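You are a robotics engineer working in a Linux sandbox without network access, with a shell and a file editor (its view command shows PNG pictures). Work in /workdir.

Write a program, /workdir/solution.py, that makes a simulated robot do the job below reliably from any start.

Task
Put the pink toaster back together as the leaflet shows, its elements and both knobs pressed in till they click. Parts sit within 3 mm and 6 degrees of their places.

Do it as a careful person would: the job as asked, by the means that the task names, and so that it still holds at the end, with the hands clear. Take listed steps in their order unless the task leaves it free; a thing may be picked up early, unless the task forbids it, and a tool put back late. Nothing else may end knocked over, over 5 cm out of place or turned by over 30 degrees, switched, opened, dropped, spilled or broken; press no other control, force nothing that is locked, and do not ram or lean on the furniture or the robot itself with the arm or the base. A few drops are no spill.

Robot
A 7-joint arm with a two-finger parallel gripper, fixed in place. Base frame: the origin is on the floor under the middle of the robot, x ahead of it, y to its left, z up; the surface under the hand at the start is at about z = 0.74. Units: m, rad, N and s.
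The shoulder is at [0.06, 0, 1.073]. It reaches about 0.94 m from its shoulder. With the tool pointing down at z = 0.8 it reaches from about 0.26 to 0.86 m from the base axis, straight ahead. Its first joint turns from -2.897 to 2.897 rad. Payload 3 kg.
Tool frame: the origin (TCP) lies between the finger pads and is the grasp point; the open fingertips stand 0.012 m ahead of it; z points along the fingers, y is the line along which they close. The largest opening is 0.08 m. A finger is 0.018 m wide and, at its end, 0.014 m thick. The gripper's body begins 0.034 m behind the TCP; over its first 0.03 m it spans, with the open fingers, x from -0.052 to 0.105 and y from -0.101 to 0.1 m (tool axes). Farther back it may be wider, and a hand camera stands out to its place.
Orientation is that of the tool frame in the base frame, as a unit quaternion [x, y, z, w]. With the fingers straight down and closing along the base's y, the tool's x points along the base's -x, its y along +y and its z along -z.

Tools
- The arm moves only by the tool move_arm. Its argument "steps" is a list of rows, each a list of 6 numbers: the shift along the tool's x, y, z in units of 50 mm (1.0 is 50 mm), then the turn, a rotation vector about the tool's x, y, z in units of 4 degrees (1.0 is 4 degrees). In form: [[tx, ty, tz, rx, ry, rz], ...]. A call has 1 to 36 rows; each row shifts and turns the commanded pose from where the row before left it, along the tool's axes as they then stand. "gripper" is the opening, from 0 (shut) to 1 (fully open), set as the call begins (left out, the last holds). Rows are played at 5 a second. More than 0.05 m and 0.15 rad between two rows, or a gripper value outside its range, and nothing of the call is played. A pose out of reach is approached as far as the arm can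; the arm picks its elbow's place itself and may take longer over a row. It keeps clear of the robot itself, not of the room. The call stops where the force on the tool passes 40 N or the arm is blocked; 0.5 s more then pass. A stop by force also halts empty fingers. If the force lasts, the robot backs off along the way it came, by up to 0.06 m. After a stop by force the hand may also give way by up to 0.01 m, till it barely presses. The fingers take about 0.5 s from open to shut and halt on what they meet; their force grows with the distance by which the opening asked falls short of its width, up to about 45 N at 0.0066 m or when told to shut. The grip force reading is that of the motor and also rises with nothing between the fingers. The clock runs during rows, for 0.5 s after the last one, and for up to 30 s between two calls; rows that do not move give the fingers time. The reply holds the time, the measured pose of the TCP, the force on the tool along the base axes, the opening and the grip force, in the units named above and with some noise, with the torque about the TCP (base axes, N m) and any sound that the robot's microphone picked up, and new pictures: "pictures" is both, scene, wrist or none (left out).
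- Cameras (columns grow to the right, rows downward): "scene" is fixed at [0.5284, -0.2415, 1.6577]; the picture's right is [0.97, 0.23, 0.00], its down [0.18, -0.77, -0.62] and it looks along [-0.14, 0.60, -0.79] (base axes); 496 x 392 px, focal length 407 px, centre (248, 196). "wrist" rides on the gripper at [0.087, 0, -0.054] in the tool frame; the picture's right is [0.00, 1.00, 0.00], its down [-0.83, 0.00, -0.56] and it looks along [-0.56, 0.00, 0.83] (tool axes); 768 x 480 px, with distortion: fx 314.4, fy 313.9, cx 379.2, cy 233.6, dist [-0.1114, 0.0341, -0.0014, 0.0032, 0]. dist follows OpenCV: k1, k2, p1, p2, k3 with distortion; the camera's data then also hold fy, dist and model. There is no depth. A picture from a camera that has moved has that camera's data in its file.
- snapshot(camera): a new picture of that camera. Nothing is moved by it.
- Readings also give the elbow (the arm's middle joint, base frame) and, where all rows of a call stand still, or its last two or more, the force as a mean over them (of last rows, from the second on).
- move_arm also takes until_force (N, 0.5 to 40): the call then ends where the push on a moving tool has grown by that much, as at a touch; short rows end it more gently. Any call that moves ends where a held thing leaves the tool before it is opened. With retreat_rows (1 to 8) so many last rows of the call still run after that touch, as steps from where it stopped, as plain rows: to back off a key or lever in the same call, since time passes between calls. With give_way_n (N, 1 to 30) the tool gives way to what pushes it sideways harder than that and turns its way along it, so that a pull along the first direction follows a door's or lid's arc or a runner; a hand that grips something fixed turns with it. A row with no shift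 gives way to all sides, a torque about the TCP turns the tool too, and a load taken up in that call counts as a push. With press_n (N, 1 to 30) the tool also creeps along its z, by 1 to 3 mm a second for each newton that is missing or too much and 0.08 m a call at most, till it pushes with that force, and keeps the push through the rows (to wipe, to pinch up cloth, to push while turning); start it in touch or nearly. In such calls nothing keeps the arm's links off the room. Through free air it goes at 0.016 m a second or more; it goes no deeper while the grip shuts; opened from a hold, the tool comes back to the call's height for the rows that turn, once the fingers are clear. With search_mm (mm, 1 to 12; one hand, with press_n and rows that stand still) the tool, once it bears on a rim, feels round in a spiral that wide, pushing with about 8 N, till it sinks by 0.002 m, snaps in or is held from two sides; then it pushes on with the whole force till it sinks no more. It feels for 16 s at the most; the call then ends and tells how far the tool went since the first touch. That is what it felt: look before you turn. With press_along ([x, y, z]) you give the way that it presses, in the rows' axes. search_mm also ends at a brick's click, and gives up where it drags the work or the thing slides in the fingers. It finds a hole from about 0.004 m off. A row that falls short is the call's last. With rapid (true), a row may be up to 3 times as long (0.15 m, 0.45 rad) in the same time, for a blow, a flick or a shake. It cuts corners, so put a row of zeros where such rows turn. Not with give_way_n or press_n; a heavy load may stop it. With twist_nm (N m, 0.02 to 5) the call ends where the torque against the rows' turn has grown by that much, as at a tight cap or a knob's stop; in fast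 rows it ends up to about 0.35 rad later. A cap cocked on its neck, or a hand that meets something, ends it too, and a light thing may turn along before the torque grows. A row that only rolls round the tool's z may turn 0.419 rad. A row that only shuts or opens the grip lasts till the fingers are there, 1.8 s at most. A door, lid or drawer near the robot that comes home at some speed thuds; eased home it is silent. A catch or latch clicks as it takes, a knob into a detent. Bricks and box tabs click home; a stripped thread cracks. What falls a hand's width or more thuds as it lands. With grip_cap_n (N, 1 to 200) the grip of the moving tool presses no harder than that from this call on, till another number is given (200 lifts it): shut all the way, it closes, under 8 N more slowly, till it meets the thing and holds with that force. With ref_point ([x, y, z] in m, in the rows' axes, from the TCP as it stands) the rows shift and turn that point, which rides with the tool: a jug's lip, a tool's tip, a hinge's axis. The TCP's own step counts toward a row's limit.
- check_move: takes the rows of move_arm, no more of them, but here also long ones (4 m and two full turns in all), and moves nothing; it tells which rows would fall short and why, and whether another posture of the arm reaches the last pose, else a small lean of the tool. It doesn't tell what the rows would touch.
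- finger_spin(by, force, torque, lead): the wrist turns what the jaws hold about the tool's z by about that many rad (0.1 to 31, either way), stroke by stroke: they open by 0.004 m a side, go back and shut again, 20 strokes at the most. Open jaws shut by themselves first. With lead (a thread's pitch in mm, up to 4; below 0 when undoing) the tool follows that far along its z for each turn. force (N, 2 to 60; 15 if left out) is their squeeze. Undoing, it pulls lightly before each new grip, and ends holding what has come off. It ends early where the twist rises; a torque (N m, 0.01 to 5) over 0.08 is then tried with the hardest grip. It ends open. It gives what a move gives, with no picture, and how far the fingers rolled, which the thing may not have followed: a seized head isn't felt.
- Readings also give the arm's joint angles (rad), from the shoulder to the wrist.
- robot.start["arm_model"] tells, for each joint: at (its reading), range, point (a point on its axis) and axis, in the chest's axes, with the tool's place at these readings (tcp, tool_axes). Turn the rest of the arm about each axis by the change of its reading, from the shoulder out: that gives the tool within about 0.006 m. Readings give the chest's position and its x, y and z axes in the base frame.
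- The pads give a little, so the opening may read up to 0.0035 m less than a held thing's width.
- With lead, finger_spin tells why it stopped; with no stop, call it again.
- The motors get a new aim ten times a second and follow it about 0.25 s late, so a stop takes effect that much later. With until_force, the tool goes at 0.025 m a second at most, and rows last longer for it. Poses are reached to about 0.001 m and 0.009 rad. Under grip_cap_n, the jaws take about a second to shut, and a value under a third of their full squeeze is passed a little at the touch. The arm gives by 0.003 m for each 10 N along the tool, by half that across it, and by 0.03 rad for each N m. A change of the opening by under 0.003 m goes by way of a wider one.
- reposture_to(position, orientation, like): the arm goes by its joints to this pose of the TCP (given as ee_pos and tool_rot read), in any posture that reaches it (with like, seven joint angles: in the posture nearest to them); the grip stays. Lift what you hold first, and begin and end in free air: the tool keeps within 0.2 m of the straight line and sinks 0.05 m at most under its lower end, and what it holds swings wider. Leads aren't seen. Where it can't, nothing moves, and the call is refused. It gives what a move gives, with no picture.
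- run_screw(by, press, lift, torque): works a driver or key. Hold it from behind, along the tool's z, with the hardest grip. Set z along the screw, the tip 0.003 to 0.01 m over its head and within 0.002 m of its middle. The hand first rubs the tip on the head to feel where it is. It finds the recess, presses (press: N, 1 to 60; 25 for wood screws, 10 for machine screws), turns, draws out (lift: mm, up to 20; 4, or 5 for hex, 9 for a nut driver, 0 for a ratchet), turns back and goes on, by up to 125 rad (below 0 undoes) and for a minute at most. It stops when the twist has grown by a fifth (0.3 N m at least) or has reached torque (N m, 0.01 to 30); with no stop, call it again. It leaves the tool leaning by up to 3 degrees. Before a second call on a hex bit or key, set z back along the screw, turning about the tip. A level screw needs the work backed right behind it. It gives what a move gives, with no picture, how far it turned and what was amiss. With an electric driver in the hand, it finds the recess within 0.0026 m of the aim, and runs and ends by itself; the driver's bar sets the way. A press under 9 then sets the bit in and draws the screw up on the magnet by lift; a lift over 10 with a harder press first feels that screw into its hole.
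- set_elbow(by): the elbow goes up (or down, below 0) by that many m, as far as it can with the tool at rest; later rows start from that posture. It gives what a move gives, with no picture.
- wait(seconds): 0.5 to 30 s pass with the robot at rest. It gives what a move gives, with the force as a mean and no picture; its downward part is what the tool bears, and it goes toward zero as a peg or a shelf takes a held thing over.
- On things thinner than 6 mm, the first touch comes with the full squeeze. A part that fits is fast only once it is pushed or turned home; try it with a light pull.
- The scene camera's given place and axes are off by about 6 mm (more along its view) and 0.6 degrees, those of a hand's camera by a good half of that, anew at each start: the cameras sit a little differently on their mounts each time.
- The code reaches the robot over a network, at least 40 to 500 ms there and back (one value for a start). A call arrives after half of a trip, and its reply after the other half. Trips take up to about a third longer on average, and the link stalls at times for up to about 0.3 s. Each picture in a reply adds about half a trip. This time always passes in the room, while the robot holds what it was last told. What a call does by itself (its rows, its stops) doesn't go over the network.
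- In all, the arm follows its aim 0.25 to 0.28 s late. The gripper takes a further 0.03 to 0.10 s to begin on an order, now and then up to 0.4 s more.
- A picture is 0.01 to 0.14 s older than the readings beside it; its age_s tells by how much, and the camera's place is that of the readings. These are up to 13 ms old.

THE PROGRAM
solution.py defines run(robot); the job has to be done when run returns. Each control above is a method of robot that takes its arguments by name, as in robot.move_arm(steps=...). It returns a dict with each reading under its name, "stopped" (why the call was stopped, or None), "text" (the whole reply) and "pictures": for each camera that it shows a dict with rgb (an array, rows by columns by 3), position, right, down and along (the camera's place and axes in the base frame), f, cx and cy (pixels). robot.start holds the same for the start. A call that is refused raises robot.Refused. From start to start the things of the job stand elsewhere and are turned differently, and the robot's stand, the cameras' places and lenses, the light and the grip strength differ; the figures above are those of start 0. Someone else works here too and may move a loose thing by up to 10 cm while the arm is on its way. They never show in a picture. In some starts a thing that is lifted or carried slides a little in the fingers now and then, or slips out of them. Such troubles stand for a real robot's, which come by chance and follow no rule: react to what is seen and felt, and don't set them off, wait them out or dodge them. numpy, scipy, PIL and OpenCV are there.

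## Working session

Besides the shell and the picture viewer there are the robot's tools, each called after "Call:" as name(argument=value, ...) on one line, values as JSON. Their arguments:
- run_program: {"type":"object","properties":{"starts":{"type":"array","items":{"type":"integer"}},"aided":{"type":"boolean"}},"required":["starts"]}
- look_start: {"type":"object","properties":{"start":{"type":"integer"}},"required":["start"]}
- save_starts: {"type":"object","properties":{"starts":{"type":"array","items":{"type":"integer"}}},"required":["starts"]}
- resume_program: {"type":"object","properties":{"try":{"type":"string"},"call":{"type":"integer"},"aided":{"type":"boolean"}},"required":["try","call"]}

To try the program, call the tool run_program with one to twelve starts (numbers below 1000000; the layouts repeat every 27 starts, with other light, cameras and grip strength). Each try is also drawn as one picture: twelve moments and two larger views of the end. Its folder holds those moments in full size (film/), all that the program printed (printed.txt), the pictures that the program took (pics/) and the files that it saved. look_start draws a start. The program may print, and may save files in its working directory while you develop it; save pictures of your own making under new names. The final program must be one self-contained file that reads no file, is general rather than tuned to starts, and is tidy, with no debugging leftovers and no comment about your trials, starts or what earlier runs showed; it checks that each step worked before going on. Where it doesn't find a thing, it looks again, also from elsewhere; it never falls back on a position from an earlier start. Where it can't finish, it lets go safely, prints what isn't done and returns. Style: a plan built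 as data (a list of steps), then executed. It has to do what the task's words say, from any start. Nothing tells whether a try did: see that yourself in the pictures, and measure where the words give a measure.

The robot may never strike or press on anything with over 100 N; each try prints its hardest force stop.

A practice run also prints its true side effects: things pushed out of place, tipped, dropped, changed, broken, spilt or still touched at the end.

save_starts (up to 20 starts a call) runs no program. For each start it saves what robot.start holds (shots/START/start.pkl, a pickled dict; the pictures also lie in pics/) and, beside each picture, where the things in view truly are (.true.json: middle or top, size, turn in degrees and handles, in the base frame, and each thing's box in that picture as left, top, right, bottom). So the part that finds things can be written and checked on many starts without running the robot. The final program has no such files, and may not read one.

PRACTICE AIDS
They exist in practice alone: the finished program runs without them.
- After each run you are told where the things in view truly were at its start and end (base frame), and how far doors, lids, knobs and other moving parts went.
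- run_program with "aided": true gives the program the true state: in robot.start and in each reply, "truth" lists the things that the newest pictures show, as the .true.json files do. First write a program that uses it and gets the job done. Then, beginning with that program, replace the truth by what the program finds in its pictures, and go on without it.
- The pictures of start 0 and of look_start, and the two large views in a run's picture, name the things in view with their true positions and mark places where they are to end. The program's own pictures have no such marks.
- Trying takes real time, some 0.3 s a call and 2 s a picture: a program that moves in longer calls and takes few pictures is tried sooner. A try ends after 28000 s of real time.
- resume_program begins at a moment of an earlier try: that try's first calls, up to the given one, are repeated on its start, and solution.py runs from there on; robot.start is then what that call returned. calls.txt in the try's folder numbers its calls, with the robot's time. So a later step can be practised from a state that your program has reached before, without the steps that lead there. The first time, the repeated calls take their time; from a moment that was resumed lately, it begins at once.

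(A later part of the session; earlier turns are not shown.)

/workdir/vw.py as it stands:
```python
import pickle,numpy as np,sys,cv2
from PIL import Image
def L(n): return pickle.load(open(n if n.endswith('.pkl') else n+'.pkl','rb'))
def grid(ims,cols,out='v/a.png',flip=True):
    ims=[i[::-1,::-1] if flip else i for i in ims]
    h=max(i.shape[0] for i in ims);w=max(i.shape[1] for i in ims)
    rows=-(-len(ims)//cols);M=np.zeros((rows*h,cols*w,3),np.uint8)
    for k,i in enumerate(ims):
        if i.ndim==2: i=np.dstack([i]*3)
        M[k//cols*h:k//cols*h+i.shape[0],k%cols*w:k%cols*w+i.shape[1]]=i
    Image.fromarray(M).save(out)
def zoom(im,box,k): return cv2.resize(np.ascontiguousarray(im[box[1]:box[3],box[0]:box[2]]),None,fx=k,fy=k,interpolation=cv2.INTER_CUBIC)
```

View /workdir/v/a.png

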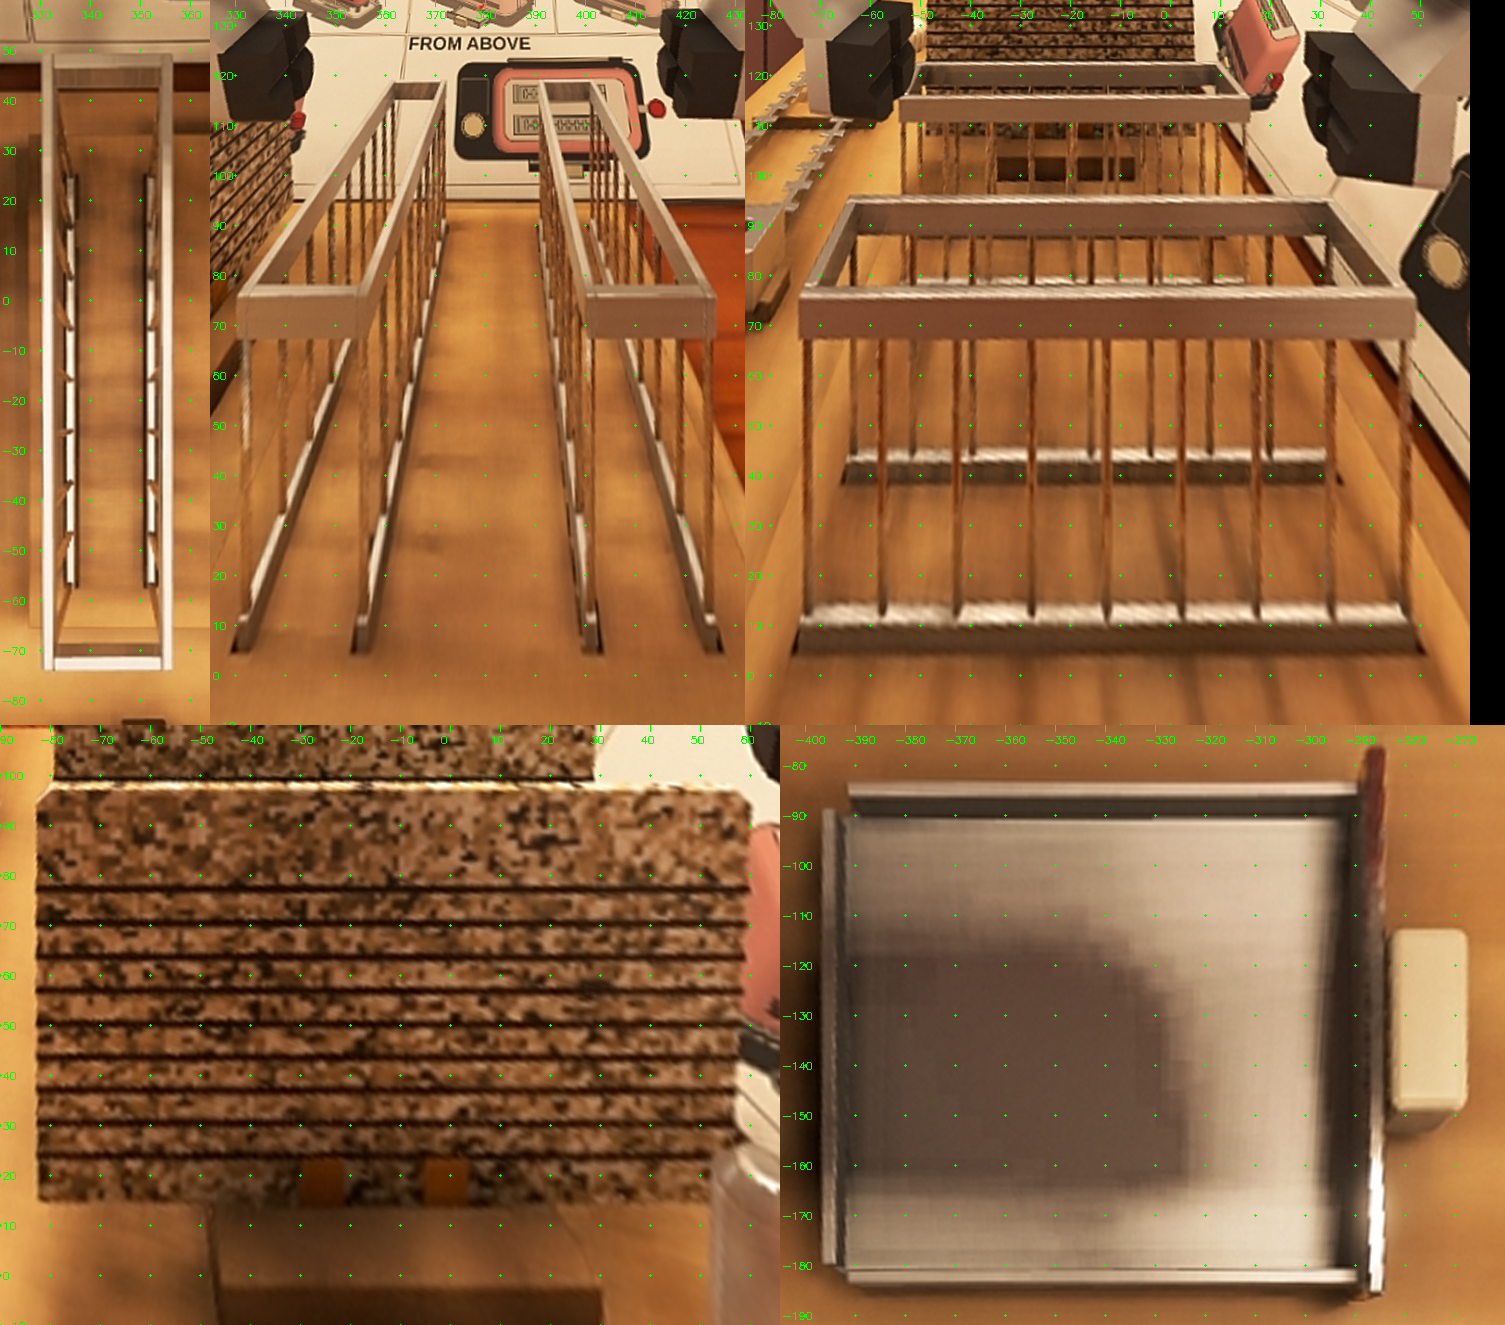

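View /workdir/v/b.png

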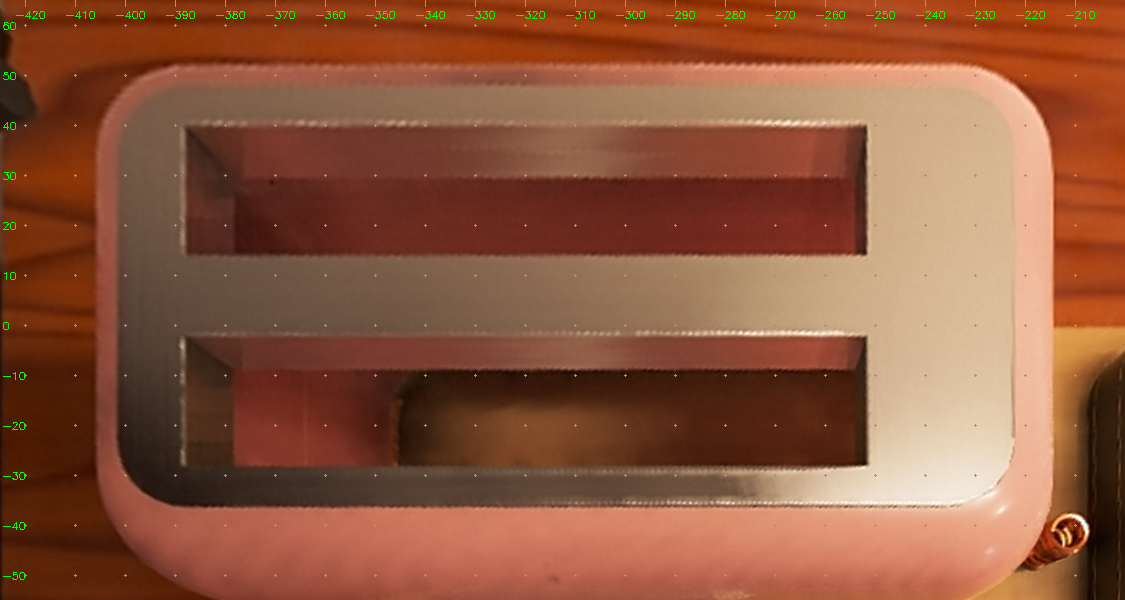

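```bash
cd /workdir
cat > src/x2.py <<'E'
import numpy as np, pickle, time
from scipy.spatial.transform import Rotation as Rot
def T_of(p,R=np.eye(3)):
    T=np.eye(4);T[:3,:3]=R;T[:3,3]=p;return T
def rz(d): return Rot.from_euler('z',d,degrees=True).as_matrix()
def rx(d): return Rot.from_euler('x',d,degrees=True).as_matrix()
def ry(d): return Rot.from_euler('y',d,degrees=True).as_matrix()
DOWN=np.diag([-1.,1,-1]);inv=np.linalg.inv
CAM_P=np.array([87.,0,-54])
np.set_printoptions(suppress=True,linewidth=200)
def tool(p,az=90,lean=0): return T_of(p,rz(az)@ry(-lean)@DOWN)
def up(T,dz,dx=0,dy=0): return T_of([dx,dy,dz])@T
def look(target,dist,az,el):
    d=rz(az)@ry(el)@[1,0,0];R=rz(az)@ry(el-55.75)@DOWN
    return T_of(np.array(target)-d*dist-R@CAM_P,R)
class Arm:
    def __init__(s,robot,W):
        s.r=robot;s.last=robot.start;s.W=W;s.cmd=s.pose();s.n=0
    def pose(s):
        return inv(s.W)@T_of(np.array(s.last['ee_pos'])*1e3,Rot.from_quat(s.last['tool_rot']).as_matrix())
    def rows(s,A,B,step,turn):
        rv=Rot.from_matrix(A[:3,:3].T@B[:3,:3]).as_rotvec();d=B[:3,3]-A[:3,3]
        n=int(max(1,np.ceil(np.linalg.norm(d)/step),np.ceil(np.linalg.norm(rv)/turn)))
        return [[float(x) for x in [*((A[:3,:3]@Rot.from_rotvec(rv*i/n).as_matrix()).T@d/n/50),*(np.degrees(rv)/n/4)]] for i in range(n)]
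    def say(s,tag,B):
        P=s.pose();L=s.last
        extra={k:v for k,v in L.items() if k not in('text','truth','pictures','stopped','time_s','ee_pos','tool_rot','contact_force','mean force','torque','gripper_width','grip_force','joint angles','elbow','chest position','chest axes',"joints allow a turn about the tool's z of") }
        print(s.n,tag,P[:3,3].round(1),'e',(P[:3,3]-B[:3,3]).round(1),np.degrees(Rot.from_matrix(P[:3,:3]@B[:3,:3].T).as_rotvec()).round(1),'F',(s.W[:3,:3].T@L.get('mean force',L['contact_force'])).round(1),'w',round(L['gripper_width']*1e3,1),L['stopped'] or '',extra or '')
    def go(s,*Ts,step=40,turn=.13,still=0,tag='',**kw):
        A=s.cmd;rows=[]
        for B in Ts: rows+=s.rows(A,B,step,turn);A=B
        B=A;rows+=[[0]*6]*still
        while rows:
            s.last=s.r.move_arm(steps=rows[:36],**kw);rows=rows[36:];s.n+=1
            if s.last['stopped']: break
        P=s.pose()
        if s.last['stopped'] or 'press_n' in kw or 'give_way_n' in kw: s.cmd=P
        else:
            s.cmd=B.copy()
            if np.linalg.norm(s.last['contact_force'])<2:
                s.cmd[:3,3]+=.3*(P[:3,3]-B[:3,3])
                s.cmd[:3,:3]=Rot.from_rotvec(.3*Rot.from_matrix(P[:3,:3]@B[:3,:3].T).as_rotvec()).as_matrix()@B[:3,:3]
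        s.say(tag,B);return s.last
    def grip(s,w,**kw): return s.go(still=3,gripper=w/80,tag='grip',**kw)
    def travel(s,T,z=180,**kw):
        A=s.cmd;s.go(up(A,max(0,z-A[2,3])),up(T,max(0,z-T[2,3])),T,tag='travel',**kw)
    def shot(s,name,cam='wrist'):
        r=s.r.snapshot(camera=cam);p=dict(r['pictures'][cam]);s.n+=1
        W=s.W.copy();W[:3,3]/=1e3
        p['T']=s.pose();p['W']=W;p['truth']=r.get('truth');p['width']=s.last['gripper_width']
        pickle.dump(p,open(name+'.pkl','wb'));s.truth=p['truth'];return p
    def find(s,name,truth=None):
        th=truth or s.truth;th=th['things'] if isinstance(th,dict) else th;Wi=inv(s.W);y0=np.degrees(np.arctan2(s.W[1,0],s.W[0,0]))
        return [((Wi@[*np.array(t['centre'])*1e3,1])[:3].round(1),round((t['yaw']-y0+180)%360-180),t['tilt']) for t in th if name in t['name']]
W2=T_of([627.4,233,752],rz(-90))
E
cat > src/e3.py <<'E'
def run(robot):
    a=Arm(robot,W2);a.truth=robot.start['truth']
    for k,(p,y) in enumerate((((-30,-182.4),21),((-158,-13.4),-21))):
        az,lean=(90,0) if k==0 else (180,25)
        G=tool([*p,27],az,lean)
        a.travel(up(G,60),gripper=.45,still=2);a.shot(f'sp{k}a')
        a.go(G,step=15,still=1);a.grip(0,grip_cap_n=15);a.go(up(G,50),still=1);a.shot(f'sp{k}b')
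        P=tool([101.5,y,116+27],az,lean)
        a.travel(up(P,5),z=170,still=2);a.go(up(P,4),still=1);a.shot(f'sp{k}c')
        a.go(up(P,-52),step=5,until_force=3,tag='insert');a.shot(f'sp{k}d');a.grip(36);a.go(up(P,20));a.shot(f'sp{k}e');print(a.find('spring'))
    G=tool([353.3,-151.8-15,27])
    a.travel(up(G,60),gripper=.5,still=2);a.shot('ca_a')
    a.go(G,step=15,still=1);a.grip(0,grip_cap_n=200);a.go(up(G,50),still=1);a.shot('ca_b');print(a.find('carr'))
    P=tool([101.5,-15,116+19])
    a.travel(up(P,5),z=160,still=2);a.go(up(P,4),still=1);a.shot('ca_c');print(a.find('carr'))
    a.go(up(P,-52),step=5,until_force=3,tag='insert');a.shot('ca_d');print(a.find('carr'));a.grip(32);a.go(up(P,20));a.shot('ca_e');print(a.find('carr'),a.find('spring'))
    for k,(x,y) in enumerate(((343,21),(413,-21))):
        G=tool([x,-12.4,76])
        a.travel(up(G,60),gripper=.55,still=2);a.shot(f'gu{k}a')
        a.go(G,step=15,still=1);a.grip(0);a.go(up(G,15),step=4);a.go(up(G,110),still=1);a.shot(f'gu{k}b');print(a.find('guard'))
        P=tool([15.6,y,38+76],180)
        a.travel(up(P,50),z=210,still=2);a.go(up(P,4),step=10,still=1,until_force=3);a.shot(f'gu{k}c');print(a.find('guard'))
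        a.go(up(P,-12),step=2,until_force=3,tag='insert');a.shot(f'gu{k}d');print(a.find('guard'));a.grip(31);a.go(up(P,40),step=8);a.shot(f'gu{k}e');print(a.find('guard'))
E
cat src/x2.py src/e3.py > solution.py
```

```text
(no output)
```

Call:
run_program(starts=[2], aided=true)

```text
start 2: the program ran to its end; ended at 127 s after 72 calls; force stops 1, the hardest at 40 N; side effects: none; picture: runs/006_start2/film.png
truly, at the start (base frame, m): copper spring middle [0.614, 0.391, 0.767], turned 87.0 degrees; copper spring middle [0.445, 0.263, 0.767], turned 38.0 degrees; bread carriage middle [0.475, -0.082, 0.773], turned -90.0 degrees; wire guard middle [0.615, -0.11, 0.79], turned 0.0 degrees; wire guard middle [0.615, -0.18, 0.79], turned 0.0 degrees; pink toaster shell middle [0.633, 0.545, 0.817], turned -90.0 degrees; crumb tray middle [0.495, 0.567, 0.762], turned 0.0 degrees; heating element middle [0.615, 0.043, 0.801], turned 0.0 degrees; heating element middle [0.615, 0.0, 0.801], turned 0.0 degrees; heating element middle [0.615, -0.043, 0.801], turned 0.0 degrees; red lever knob middle [0.429, 0.358, 0.762], turned -172.0 degrees; cream dial middle [0.499, 0.082, 0.761], turned 74.0 degrees; toaster parts board middle [0.562, 0.225, 0.754], turned -90.0 degrees; toaster base middle [0.62, 0.233, 0.81], turned -90.0 degrees; toaster leaflet middle [0.815, -0.085, 0.873], turned -90.0 degrees
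truly, at the end (base frame, m): copper spring middle [0.606, 0.132, 0.805], turned 85.0 degrees; bread carriage middle [0.627, 0.17, 0.832], turned -90.0 degrees; wire guard middle [0.648, 0.218, 0.82], turned 90.0 degrees; wire guard middle [0.606, 0.217, 0.82], turned 90.0 degrees; pink toaster shell middle [0.633, 0.545, 0.817], turned -90.0 degrees; crumb tray middle [0.495, 0.567, 0.762], turned 0.0 degrees; heating element middle [0.615, 0.044, 0.801], turned 0.0 degrees; heating element middle [0.615, 0.001, 0.801], turned 0.0 degrees; heating element middle [0.615, -0.042, 0.801], turned 0.0 degrees; red lever knob middle [0.429, 0.358, 0.762], turned -172.0 degrees; cream dial middle [0.499, 0.082, 0.761], turned 74.0 degrees; toaster base middle [0.62, 0.232, 0.81], turned -90.0 degrees; toaster parts board middle [0.562, 0.225, 0.754], turned -90.0 degrees; toaster leaflet middle [0.815, -0.085, 0.873], turned -90.0 degrees
0. 0. 0.] F [-0.2 -0.1  0.2] w 31.2  {'stops so far': '1, the hardest at 40 N'}
56  [ 15.7  21.5 154.4] e [0.1 0.5 0.4] [ 0.2 -0.  -0.1] F [0.1 0.3 0.1] w 31.2  {'stops so far': '1, the hardest at 40 N'}
[(array([16. , 19.6, 76. ]), -180, 0), (array([413. , -12.4,  38. ]), 90, 0)]
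58 travel [413.3 -10.  135. ] e [ 0.3  2.4 -1. ] [0.  0.2 0.3] F [ 0.1  0.  -0.4] w 43.9  {'stops so far': '1, the hardest at 40 N'}
60  [413.1 -11.1  76.6] e [0.1 1.3 0.6] [-0.1  0.2  0.3] F [-0.  -0.4  0.4] w 43.9  {'stops so far': '1, the hardest at 40 N'}
61 grip [413.2 -11.2  76.4] e [0.2 0.8 0.2] [ 0.   0.2 -0.2] F [0.2 0.  0. ] w 26.3  {'stops so far': '1, the hardest at 40 N'}
62  [413.5 -12.2  91.9] e [0.5 0.2 0.9] [-0.2 -0.3 -0.1] F [ 0.6 -0.3  0.7] w 26.3  {'stops so far': '1, the hardest at 40 N'}
63  [414.1 -12.1 186.8] e [1.1 0.3 0.8] [-0.3 -0.3  0. ] F [-0.2  0.4 -0.6] w 26.3  {'stops so far': '1, the hardest at 40 N'}
[(array([16. , 19.6, 76. ]), -180, 0), (array([414. , -13.4, 148. ]), 90, 1)]
65 travel [ 14.5 -20.9 162.1] e [-1.1  0.1 -1.9] [ 0.1  0.1 -0.3] F [ 0.2  0.1 -0.7] w 26.3  {'stops so far': '1, the hardest at 40 N'}
66  [ 15.7 -21.3 125.8] e [ 0.1 -0.3  7.8] [ 0.1  0.1 -0.3] F [0.  0.5 0.4] w 26.3 stopped in row 6: the force on the tool changed by as much as was asked; the commanded pose now lies on the row's line, as far along as the tool got {'stops so far': '1, the hardest at 40 N', 'stopped in row 6': "the force on the tool changed by as much as was asked; the commanded pose now lies on the row's line, as far along as the tool got"}
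[(array([15. , 20.6, 68. ]), -180, 0), (array([ 17. , -21.4,  88. ]), -180, 0)]
68 insert [ 14.9 -21.2 112.1] e [-0.7 -0.2 10.1] [ 0.   0.2 -0.2] F [-0.  -0.5  1.5] w 26.3 stopped in row 9: the force on the tool changed by as much as was asked; the commanded pose now lies on the row's line, as far along as the tool got {'stops so far': '1, the hardest at 40 N', 'stopped in row 9': "the force on the tool changed by as much as was asked; the commanded pose now lies on the row's line, as far along as the tool got"}
[(array([15. , 20.6, 68. ]), -180, 0), (array([ 16. , -21.4,  74. ]), -180, 0)]
70 grip [ 16.1 -21.2 112.3] e [1.2 0.  0.2] [0. 0. 0.] F [-0.2 -0.  -0.2] w 31.4  {'stops so far': '1, the hardest at 40 N'}
71  [ 14.6 -22.1 154.4] e [-1.  -1.1  0.4] [-0.2 -0.2  0.2] F [-1.   0.  -0.2] w 31.5  {'stops so far': '1, the hardest at 40 N'}
[(array([15. , 20.6, 68. ]), -180, 0), (array([ 16. , -21.4,  68. ]), -180, 0)]
```

```bash
cd /workdir; D=$(ls -d runs/*|tail -1); echo $D; cut -c1-260 $D/printed.txt | sed 's/array//g; s/  */ /g' | head -42
```

```text
runs/006_start2
1 travel [ -29.2 -181.9 86.5] e [ 0.8 0.5 -0.5] [0. 0. 0.] F [-0.2 0.2 -0.5] w 36.4 
3 [ -30.8 -182.2 27.6] e [-0.8 0.2 0.6] [0. 0. 0.] F [0.4 0.6 0.7] w 36.4 
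4 grip [ -30.7 -182.2 27.4] e [-0.5 0.1 0.2] [0. 0. 0.] F [0.2 0. 0.3] w 14.8 
5 [ -28.9 -180.9 76.5] e [ 1.1 1.5 -0.5] [0. 0. 0.] F [ 1. 0.1 -0.3] w 14.8 
7 travel [ 99.9 22.5 147.9] e [-1.6 1.5 -0.1] [ 0.1 -0. 0. ] F [-0. -0.1 -0.7] w 14.8 
8 [100.1 20.8 147.1] e [-1.4 -0.2 0.1] [0. 0. 0.] F [-0.8 0.3 0. ] w 14.8 
10 insert [101.7 20.4 90.6] e [ 0.2 -0.6 -0.4] [ 0.1 -0. 0. ] F [-0.6 -0.5 0.3] w 14.8 
12 grip [101.7 20.3 90.7] e [ 0.1 -0.5 -0.2] [-0. 0. 0.] F [-0.2 0.2 0. ] w 35.6 
13 [100.1 22. 163.3] e [-1.4 1. 0.3] [ 0.1 -0. 0. ] F [-1. 0.5 0.1] w 35.6 
[(([-158. , -13.4, 15. ]), 177, 0), (([101. , 20.6, 53. ]), 128, 0)]
15 travel [-158.8 -14.9 85.3] e [-0.8 -1.5 -1.7] [ 0.1 -0.1 -0.1] F [-0. 0.3 -0.5] w 35.6 
17 [-158. -15. 33.1] e [-0. -1.6 6.1] [ 0.1 -0.4 -0. ] F [ 0.7 -0. 0.6] w 35.6 stopped in row 5: the force on the tool passed its limit at 40 N (the readings are from after the stop); the commanded pose is now the measured one {'stops so far': '1, th
18 grip [-158. -15.2 33.6] e [ 0. -0.2 0.5] [0.2 0.3 0. ] F [0. 0.1 0.4] w 14.8 {'stops so far': '1, the hardest at 40 N'}
19 [-157.5 -12.1 76.5] e [ 0.5 1.3 -0.5] [-0.2 0.3 0. ] F [ 0.4 -0.6 -0.1] w 14.8 {'stops so far': '1, the hardest at 40 N'}
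21 travel [100.7 -20. 149.2] e [-0.8 1. 1.2] [-0.2 0.3 0. ] F [ 0.1 -0. -0.9] w 14.8 {'stops so far': '1, the hardest at 40 N'}
22 [100.6 -19.9 147.7] e [-0.9 1.1 0.7] [-0.2 0.3 0. ] F [-0.5 -0.8 0. ] w 14.8 {'stops so far': '1, the hardest at 40 N'}
24 insert [101.7 -20.5 137.8] e [ 0.2 0.5 46.8] [-0.2 0.3 0. ] F [-0.3 -1.4 0.2] w 14.8 stopped in row 4: the force on the tool changed by as much as was asked; the commanded pose now lies on the row's line, as far along as the tool got {'stops so far': '1
26 grip [101.5 -20.6 137.8] e [-0.2 -0.1 0. ] [ 0.5 -0.3 -0. ] F [-0.1 -0.2 0.1] w 35.5 {'stops so far': '1, the hardest at 40 N'}
27 [101.5 -20.8 162.6] e [ 0. 0.2 -0.4] [-0.1 -0.4 0. ] F [ 0.2 0.9 -0.2] w 35.5 {'stops so far': '1, the hardest at 40 N'}
[(([101. , -21.4, 53. ]), 175, 0), (([101. , 20.6, 53. ]), 128, 0)]
29 travel [ 354.6 -166.4 88.3] e [1.3 0.4 1.3] [ 0.1 -0.2 0. ] F [-0.4 0.3 -0.5] w 39.9 {'stops so far': '1, the hardest at 40 N'}
31 [ 354.1 -167.1 26.3] e [ 0.8 -0.3 -0.7] [ 0.1 -0.2 0.1] F [-0.3 0.6 0.9] w 39.9 {'stops so far': '1, the hardest at 40 N'}
32 grip [ 353.9 -167.5 26.2] e [ 0.4 -0.6 -0.6] [ 0.1 -0.2 -0. ] F [ 0.1 -0.2 0.2] w 19.6 {'stops so far': '1, the hardest at 40 N'}
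33 [ 352.7 -166.8 77.4] e [-0.6 0. 0.4] [-0.1 0. 0.1] F [ 1.1 0.2 -0.6] w 19.6 {'stops so far': '1, the hardest at 40 N'}
[(([ 315. , -151.4, 72. ]), 0, 0)]
35 travel [100.7 -16. 138.5] e [-0.8 -1. -1.5] [-0.1 0. 0.1] F [ 0.4 0.2 -1.8] w 19.6 {'stops so far': '1, the hardest at 40 N'}
36 [102.1 -15.8 138.1] e [ 0.6 -0.8 -0.9] [-0.1 0. 0. ] F [ 0.1 -0.7 -1.2] w 19.6 {'stops so far': '1, the hardest at 40 N'}
[(([ 64. , -0.4, 133. ]), 0, 0)]
38 insert [101.6 -15. 133.2] e [ 0.1 0. 50.2] [-0.1 0. 0.1] F [-0.8 -2.1 -0.9] w 19.6 stopped in row 3: the force on the tool changed by as much as was asked; the commanded pose now lies on the row's line, as far along as the tool got {'stops so far': '1
[(([ 64. , 0.6, 128. ]), 0, 0)]
40 grip [101.7 -14.9 133.3] e [0.1 0.1 0.1] [0. 0. 0.] F [-0.1 -0.6 -0.2] w 31.7 {'stops so far': '1, the hardest at 40 N'}
41 [102.2 -14.2 154.8] e [ 0.7 0.8 -0.2] [-0.1 0. 0.1] F [-0.7 0.2 0.8] w 31.7 {'stops so far': '1, the hardest at 40 N'}
[(([63. , -0.4, 80. ]), 0, 2)] [(([101. , -21.4, 53. ]), 175, 0), (([102. , 20.6, 53. ]), 128, 0)]
43 travel [343.8 -10.1 137.7] e [0.8 2.3 1.7] [-0.1 0. 0.1] F [-0. 0.4 -0.2] w 43.5 {'stops so far': '1, the hardest at 40 N'}
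45 [343. -12. 75.8] e [ 0. 0.4 -0.2] [-0.2 0. 0.1] F [ 0.3 -0.2 0.3] w 43.5 {'stops so far': '1, the hardest at 40 N'}
46 grip [343.3 -12. 75.9] e [ 0.3 0.3 -0. ] [-0. -0.1 -0.1] F [ 0.1 -0.1 0. ] w 26.6 {'stops so far': '1, the hardest at 40 N'}
47 [343.6 -12.9 90.6] e [ 0.6 -0.5 -0.4] [-0.1 0. -0.1] F [-0.3 1.7 -0.6] w 26.6 {'stops so far': '1, the hardest at 40 N'}
48 [344.3 -13.7 186.8] e [ 1.3 -1.3 0.8] [ 0.1 -0. 0. ] F [ 0.9 -0.3 -0.5] w 26.6 {'stops so far': '1, the hardest at 40 N'}
[(([344. , -14.4, 149. ]), 90, 1), (([413. , -12.4, 38. ]), 90, 0)]
50 travel [ 15.6 20.1 163.5] e [-0. -0.9 -0.5] [ 0.3 0.2 -0.3] F [-0.3 0.4 -0.8] w 26.6 {'stops so far': '1, the hardest at 40 N'}
51 [ 15.2 19.8 117.8] e [-0.4 -1.2 -0.2] [ 0.2 -0. -0.1] F [ 0.8 0.9 -0.9] w 26.6 {'stops so far': '1, the hardest at 40 N'}
[(([16. , 19.6, 80. ]), -180, 1), (([413. , -12.4, 38. ]), 90, 0)]
```

```bash
cd /workdir; D=runs/006_start2; cut -c1-200 $D/printed.txt | sed 's/array//g; s/  */ /g' | sed -n 43,46p; python3 - <<'E'
from vw import *
D='runs/006_start2/'
grid([L(D+n)['rgb'] for n in ['sp0c','sp1b','ca_c','gu0c','gu1c','gu1e']],2,'v/b.png')
E
```

```text
53 insert [ 15. 20. 114.1] e [-0.6 -1. 12.1] [ 0.2 -0. -0.1] F [-0.9 0. 0.7] w 26.6 stopped in row 4: the force on the tool changed by as much as was asked; the commanded pose now lies on the 
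[(([16. , 19.6, 76. ]), -180, 1), (([413. , -12.4, 38. ]), 90, 0)]
55 grip [ 15.1 20. 114. ] e [ 0.1 0. -0.1] [0. 0. 0.] F [-0.2 -0.1 0.2] w 31.2 {'stops so far': '1, the hardest at 40 N'}
56 [ 15.7 21.5 154.4] e [0.1 0.5 0.4] [ 0.2 -0. -0.1] F [0.1 0.3 0.1] w 31.2 {'stops so far': '1, the hardest at 40 N'}
```

View /workdir/v/b.png

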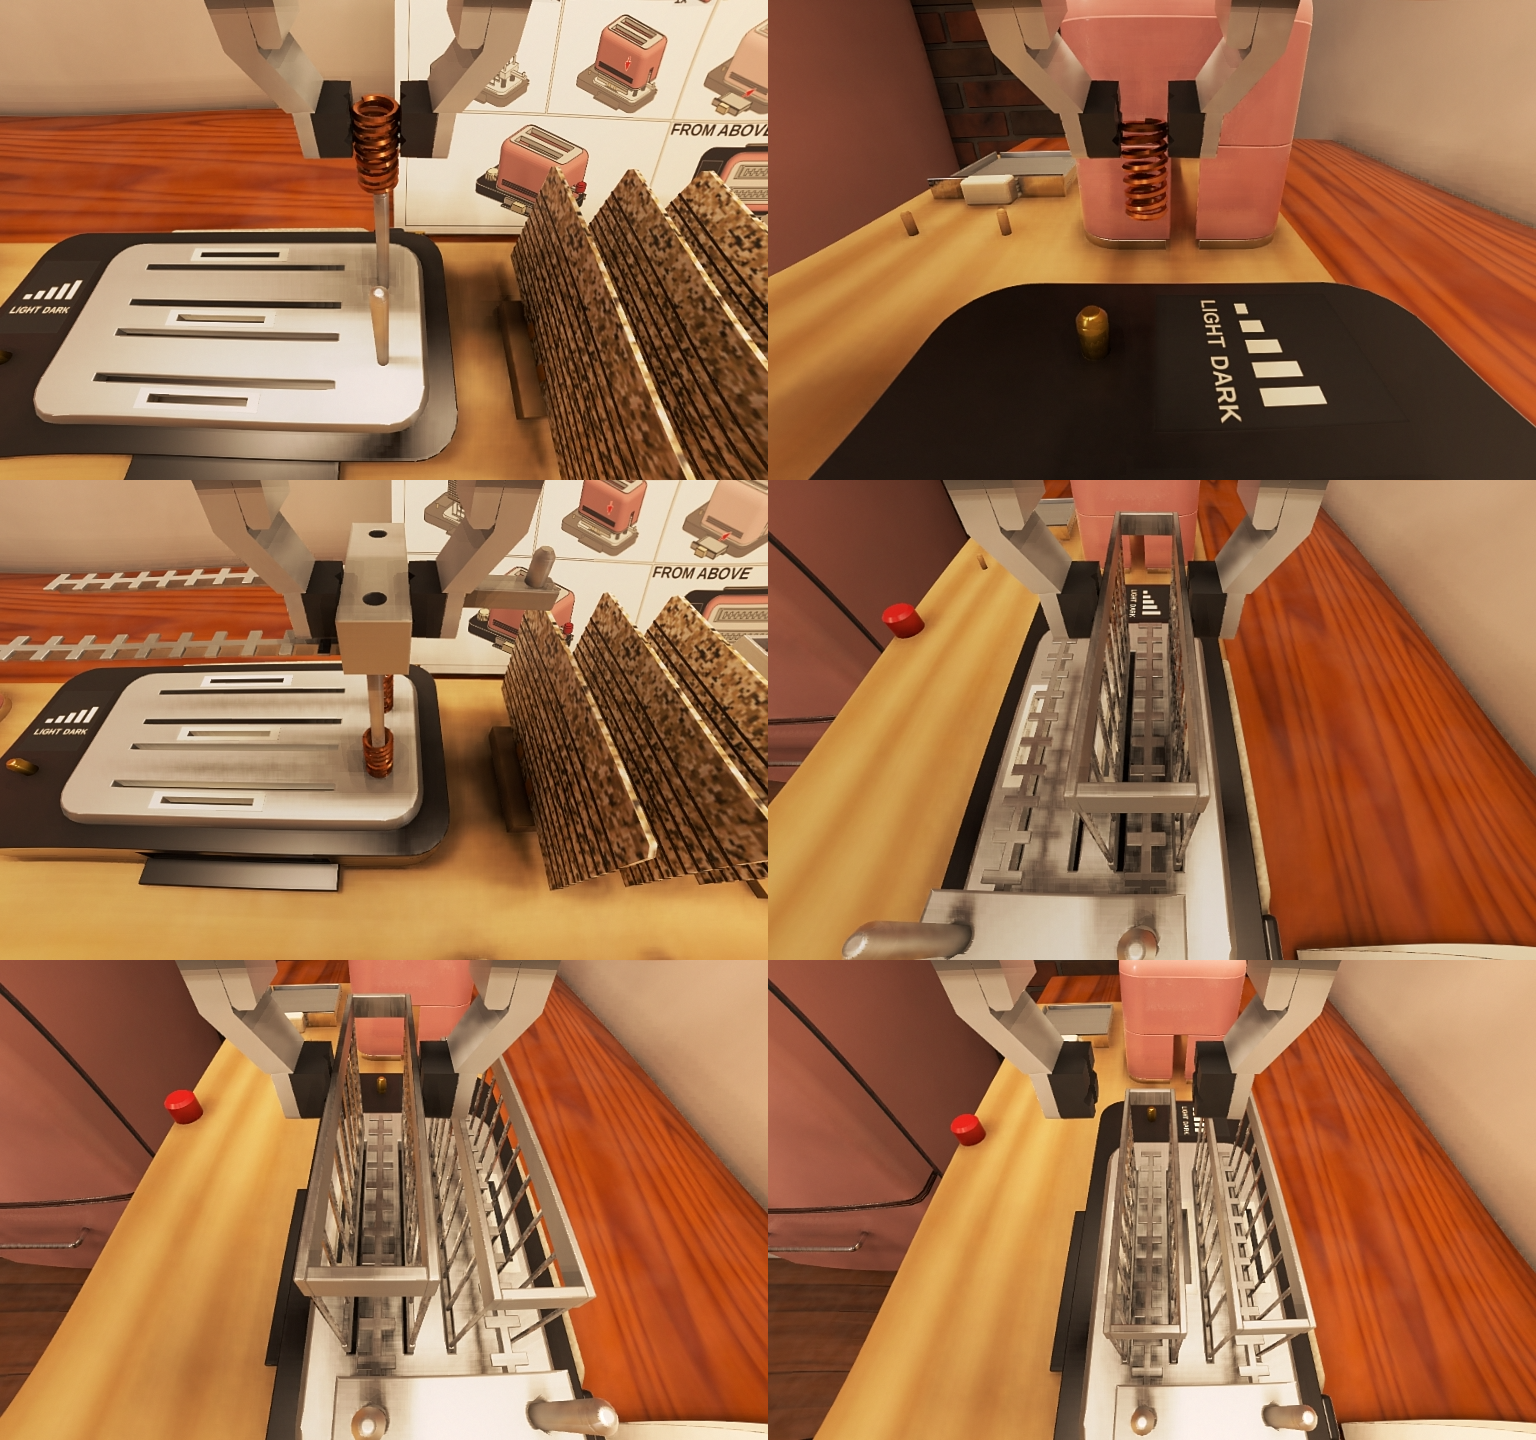

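```bash
cd /workdir
sed -i "s/'chest axes',/'chest axes','stops so far',/; s/        print(s.n,tag,P/        extra={k:v for k,v in extra.items() if not k.startswith('stopped')}\n        log(s.n,tag,P/; s/L\['stopped'\] or ''/(L['stopped'] or '')[:230].replace(\"the force on the tool changed by as much as was asked; the commanded pose now lies on the row's line, as far along as the tool got\",'TOUCH')/" src/x2.py
cat >> src/x2.py <<'E'
def log(*a):
    open('log.txt','a').write(' '.join(' '.join(str(x) for x in a).replace('array','').split())+'\n')
E
cat > src/e4.py <<'E'
def run(robot):
    a=Arm(robot,W2)
    for k,(x,y) in enumerate(((190,0),(233,42),(276,-42))):
        G=tool([x,-12.4,97])
        a.travel(up(G,50),z=170,gripper=.28,still=2);a.shot(f'el{k}a')
        a.go(G,step=15,still=1);a.grip(0);a.go(up(G,20),step=4);a.go(up(G,130),still=1);a.shot(f'el{k}b');log(a.find('elem')[k:k+1])
        P=tool([11.7,y,38+97],180)
        a.travel(up(P,85),z=230,still=2);a.go(up(P,4),step=10,still=1,until_force=6);a.shot(f'el{k}c');log(a.find('elem'))
        a.go(up(P,-3),step=2,until_force=5,tag='touch')
        a.go(still=10,press_n=20,search_mm=3,tag='search');a.shot(f'el{k}d');log(a.find('elem'))
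        a.go(up(a.cmd,-10),step=2,until_force=25,tag='press');a.go(up(a.cmd,1),gripper=.2,still=2);a.go(up(P,40),step=8);a.shot(f'el{k}e');log(a.find('elem'),a.find('guard'))
    G=tool([-312+30,5.8,127],180,20)
    a.travel(up(G,50),z=190,gripper=.32,still=2);a.shot('sh_a');log(a.find('shell'))
    a.go(G,step=10,still=1,until_force=6);a.grip(0);a.go(up(G,20),step=10,still=2);a.shot('sh_b');a.go(up(G,150),still=2);log(a.find('shell'))
    P=tool([23.5+30,0,127+30],180,20)
    a.travel(up(P,110),z=275,still=2);a.shot('sh_c');log(a.find('shell'))
    a.go(up(P,12),step=5,until_force=6,tag='lower');a.shot('sh_d');log(a.find('shell'))
    a.go(up(P,-3),step=2,until_force=6,tag='lower');a.shot('sh_e');log(a.find('shell'))
    a.grip(24);a.go(up(a.cmd,40),step=10);a.shot('sh_f');log(a.find('shell'))
E
cat src/x2.py src/e4.py > solution.py; tail -3 runs/006_start2/calls.txt
```

```text
70 124.0 s move_arm
71 126.1 s move_arm
72 126.5 s snapshot
```

Call:
resume_program(try="runs/006_start2", call=71, aided=true)

```text
start 2: the program ran to its end; ended at 283 s after 67 calls; force stops 2, the hardest at 40 N; side effects: none; picture: runs/007_start2/film.png
truly, at the start (base frame, m): copper spring middle [0.614, 0.391, 0.767], turned 87.0 degrees; copper spring middle [0.445, 0.263, 0.767], turned 38.0 degrees; bread carriage middle [0.475, -0.082, 0.773], turned -90.0 degrees; wire guard middle [0.615, -0.11, 0.79], turned 0.0 degrees; wire guard middle [0.615, -0.18, 0.79], turned 0.0 degrees; pink toaster shell middle [0.633, 0.545, 0.817], turned -90.0 degrees; crumb tray middle [0.495, 0.567, 0.762], turned 0.0 degrees; heating element middle [0.615, 0.043, 0.801], turned 0.0 degrees; heating element middle [0.615, 0.0, 0.801], turned 0.0 degrees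; heating element middle [0.615, -0.043, 0.801], turned 0.0 degrees; red lever knob middle [0.429, 0.358, 0.762], turned -172.0 degrees; cream dial middle [0.499, 0.082, 0.761], turned 74.0 degrees; toaster parts board middle [0.562, 0.225, 0.754], turned -90.0 degrees; toaster base middle [0.62, 0.233, 0.81], turned -90.0 degrees; toaster leaflet middle [0.815, -0.085, 0.873], turned -90.0 degrees
truly, at the end (base frame, m): bread carriage middle [0.613, 0.188, 0.803], turned -81.0 degrees; wire guard middle [0.788, 0.21, 0.753], turned 104.0 degrees; wire guard middle [0.615, -0.18, 0.79], turned 0.0 degrees; pink toaster shell middle [0.622, 0.206, 0.855], turned -87.0 degrees; crumb tray middle [0.495, 0.567, 0.762], turned 0.0 degrees; heating element middle [0.536, 0.196, 0.774], turned 94.0 degrees; heating element middle [0.669, 0.222, 0.832], turned 90.0 degrees; heating element middle [0.509, 0.219, 0.77], turned 95.0 degrees; red lever knob middle [0.429, 0.358, 0.762], turned -172.0 degrees; cream dial middle [0.499, 0.082, 0.761], turned 74.0 degrees; toaster base middle [0.62, 0.232, 0.81], turned -90.0 degrees; toaster parts board middle [0.562, 0.225, 0.754], turned -90.0 degrees; toaster leaflet middle [0.815, -0.085, 0.873], turned -90.0 degrees
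```

```bash
cd /workdir; D=$(ls -d runs/*|tail -1); echo $D; cut -c1-420 $D/log.txt | grep -v -E "^[0-9]+ (travel|\[|grip).* w [0-9.]+$"
```

```text
runs/007_start2
[(([190. , -13.4, 176. ]), 90, 0)]
9 [ 11.6 0.9 143. ] e [-0.1 0.9 4. ] [ 0.1 -0.2 0.2] F [-0.7 -0.2 1.3] w 2.2 stopped in row 10: TOUCH
[(([13. , 0.6, 94. ]), -180, 1), (([231. , -12.4, 49. ]), 90, 6), (([274. , -12.4, 49. ]), 90, 6)]
11 touch [ 11.3 1.3 142.5] e [-0.4 1.3 10.5] [ 0.1 -0.2 0.2] F [ 0.2 -0.7 0.7] w 2.2 stopped in row 3: TOUCH
12 search [ 11.7 1. 139.8] e [ 0.4 -0.3 -2.7] [-0.5 -1. 0.8] F [-1. 0.2 7.8] w 2.2 {'the tool went since the first touch': [0.0002, -0.0008, -0.0023]}
[(([15. , 0.6, 92. ]), -179, 3), (([230. , -12.4, 49. ]), 90, 8), (([273. , -12.4, 49. ]), 90, 8)]
14 press [ 11.5 1.9 139.2] e [-0.2 0.9 9.4] [ 0.5 -0.2 -0.8] F [-1.3 -0.6 24.3] w 2.2
[(([13. , 4.6, 90. ]), -178, 6), (([230. , -12.4, 49. ]), 90, 8), (([273. , -12.4, 49. ]), 90, 8)] [(([ 23. , 160.6, 1. ]), -166, 90), (([413. , -12.4, 38. ]), 90, 0)]
[(([232. , -11.4, 181. ]), 90, 0)]
[(([ 18. , -40.4, 53. ]), -175, 91), (([11. , 42.6, 92. ]), -180, 0), (([273. , -12.4, 49. ]), 90, 8)]
28 touch [ 12.3 42.5 131.9] e [ 0.6 0.5 -0.1] [-0.2 -0.3 0.2] F [ 0.1 -0.8 0. ] w 2.2
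29 search [ 12.7 41.5 126.2] e [ 0.8 -0.6 -5.8] [0.1 0. 0.1] F [ 1. -2.2 5.5] w 2.2 stopped in row 7: it sank and bears again, or is held from two sides; the commanded pose is now the measured one {'the tool went since the first touch': [-0.001, -0.0003, -0.0008], 'heard': 'snap'}
[(([ 18. , -40.4, 53. ]), -175, 91), (([11. , 41.6, 80. ]), -180, 0), (([273. , -12.4, 49. ]), 90, 8)]
31 press [ 12.7 41.7 126.1] e [0. 0.2 9.9] [0.3 0. 0. ] F [ 3.7 -7.5 20.9] w 2.2
[(([ 18. , -40.4, 53. ]), -175, 91), (([11. , 41.6, 80. ]), -180, 0), (([273. , -12.4, 49. ]), 90, 8)] [(([ 23. , 160.6, 1. ]), -166, 90), (([413. , -12.4, 38. ]), 90, 0)]
[(([277. , -14.4, 177. ]), 90, 0)]
43 [ 12. -42.2 153.4] e [ 0.3 -0.2 14.4] [-0.1 0.1 -0. ] F [-1.3 -0.1 0.7] w 2.2 stopped in row 9: TOUCH
[(([ 18. , -40.4, 52. ]), -175, 91), (([11. , 41.6, 80. ]), -180, 0), (([ 12. , -42.4, 105. ]), -180, 0)]
45 touch [ 12.2 -42.2 153.3] e [ 0.5 -0.2 21.3] [-0.1 -0.2 -0.1] F [-0.6 0.2 0.5] w 2.2 stopped in row 3: TOUCH
46 search [ 11.9 -43.7 149.9] e [-0.3 -1.5 -3.4] [0.6 0.2 4.4] F [-1.7 -0.1 7.6] w 2.2 {'the tool went since the first touch': [-0.0021, -0.0006, -0.0032]}
[(([ 27. , -38.4, 53. ]), -171, 91), (([11. , 41.6, 80. ]), -180, 0), (([ 17. , -42.4, 103. ]), -176, 7)]
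48 press [ 11.3 -41.7 149.1] e [-0.6 2. 9.2] [ 0.1 0.5 -1.1] F [-0.2 -1.6 26.4] w 2.3
[(([ 34. , -74.4, 38. ]), -172, 129), (([11. , 41.6, 80. ]), -180, 0), (([ 12. , -102.4, 27. ]), -177, 122)] [(([ 23. , 160.6, 1. ]), -166, 90), (([413. , -12.4, 38. ]), 90, 0)]
[(([-312. , 5.6, 65. ]), 0, 0)]
[(([-311. , 7.6, 87. ]), 0, 0)]
[(([ 25. , -0.4, 205. ]), 0, 0)]
61 lower [ 54.8 -0.9 169.7] e [ 1.3 -0.9 0.7] [-0.5 0.4 -0.3] F [-0.7 -0.9 0.1] w 15.9
[(([ 24. , -1.4, 111. ]), 0, 1)]
63 lower [ 55.5 0.1 166.6] e [ 2. 0.1 12.6] [-0.4 0. -0.2] F [ 0.6 -1.1 -1.8] w 15.9 stopped in row 4: TOUCH
[(([ 25. , -1.4, 108. ]), 0, 1)]
[(([ 27. , -5.4, 103. ]), 3, 0)]
```

```bash
cd /workdir; head -5 runs/007_start2/calls.txt; sed -n 68,74p runs/007_start2/calls.txt; sed -n 14,18p runs/006_start2/calls.txt;sed -n 14,18p runs/007_start2/calls.txt; diff <(head -71 runs/006_start2/calls.txt) <(head -71 runs/007_start2/calls.txt) | head -20; head -3 runs/007_start2/log.txt | cut -c1-200; python3 -c "
from PIL import Image
im=Image.open('runs/007_start2/film.png');print(im.size)"
```

```text
1 3.4 s move_arm
2 3.8 s snapshot
3 6.0 s move_arm
4 8.5 s move_arm
5 10.0 s move_arm
68 118.0 s move_arm
69 118.5 s snapshot
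70 120.4 s move_arm
71 122.6 s move_arm
72 126.9 s move_arm
73 127.4 s snapshot
74 129.6 s move_arm
14 23.9 s snapshot
15 28.9 s move_arm
16 29.3 s snapshot
17 31.4 s move_arm
18 34.0 s move_arm
14 23.3 s snapshot
15 28.3 s move_arm
16 28.5 s snapshot
17 30.6 s move_arm
18 33.4 s move_arm
4,23c4,23
< 4 8.7 s move_arm
< 5 10.2 s move_arm
< 6 10.7 s snapshot
< 7 14.4 s move_arm
< 8 15.8 s move_arm
< 9 16.2 s snapshot
< 10 19.8 s move_arm
< 11 20.2 s snapshot
< 12 22.2 s move_arm
< 13 23.5 s move_arm
< 14 23.9 s snapshot
< 15 28.9 s move_arm
< 16 29.3 s snapshot
< 17 31.4 s move_arm
< 18 34.0 s move_arm
< 19 35.5 s move_arm
< 20 36.0 s snapshot
< 21 39.8 s move_arm
< 22 41.2 s move_arm
1 travel [191.3 -12.4 149.4] e [1.3 0. 2.4] [-0.2 -0.2 0.1] F [ 0.1 0.4 -0.1] w 21.9
3 [190.3 -11.6 98.4] e [0.3 0.8 1.4] [-0.2 -0.2 0.1] F [-0.6 0. 0. ] w 21.9
4 grip [190.7 -11.6 98.5] e [0.6 0.6 1.1] [-0.2 -0.3 0.1] F [ 0.7 -0.1 0. ] w 2.2
(1280, 1000)
```

View /workdir/runs/007_start2/film.png

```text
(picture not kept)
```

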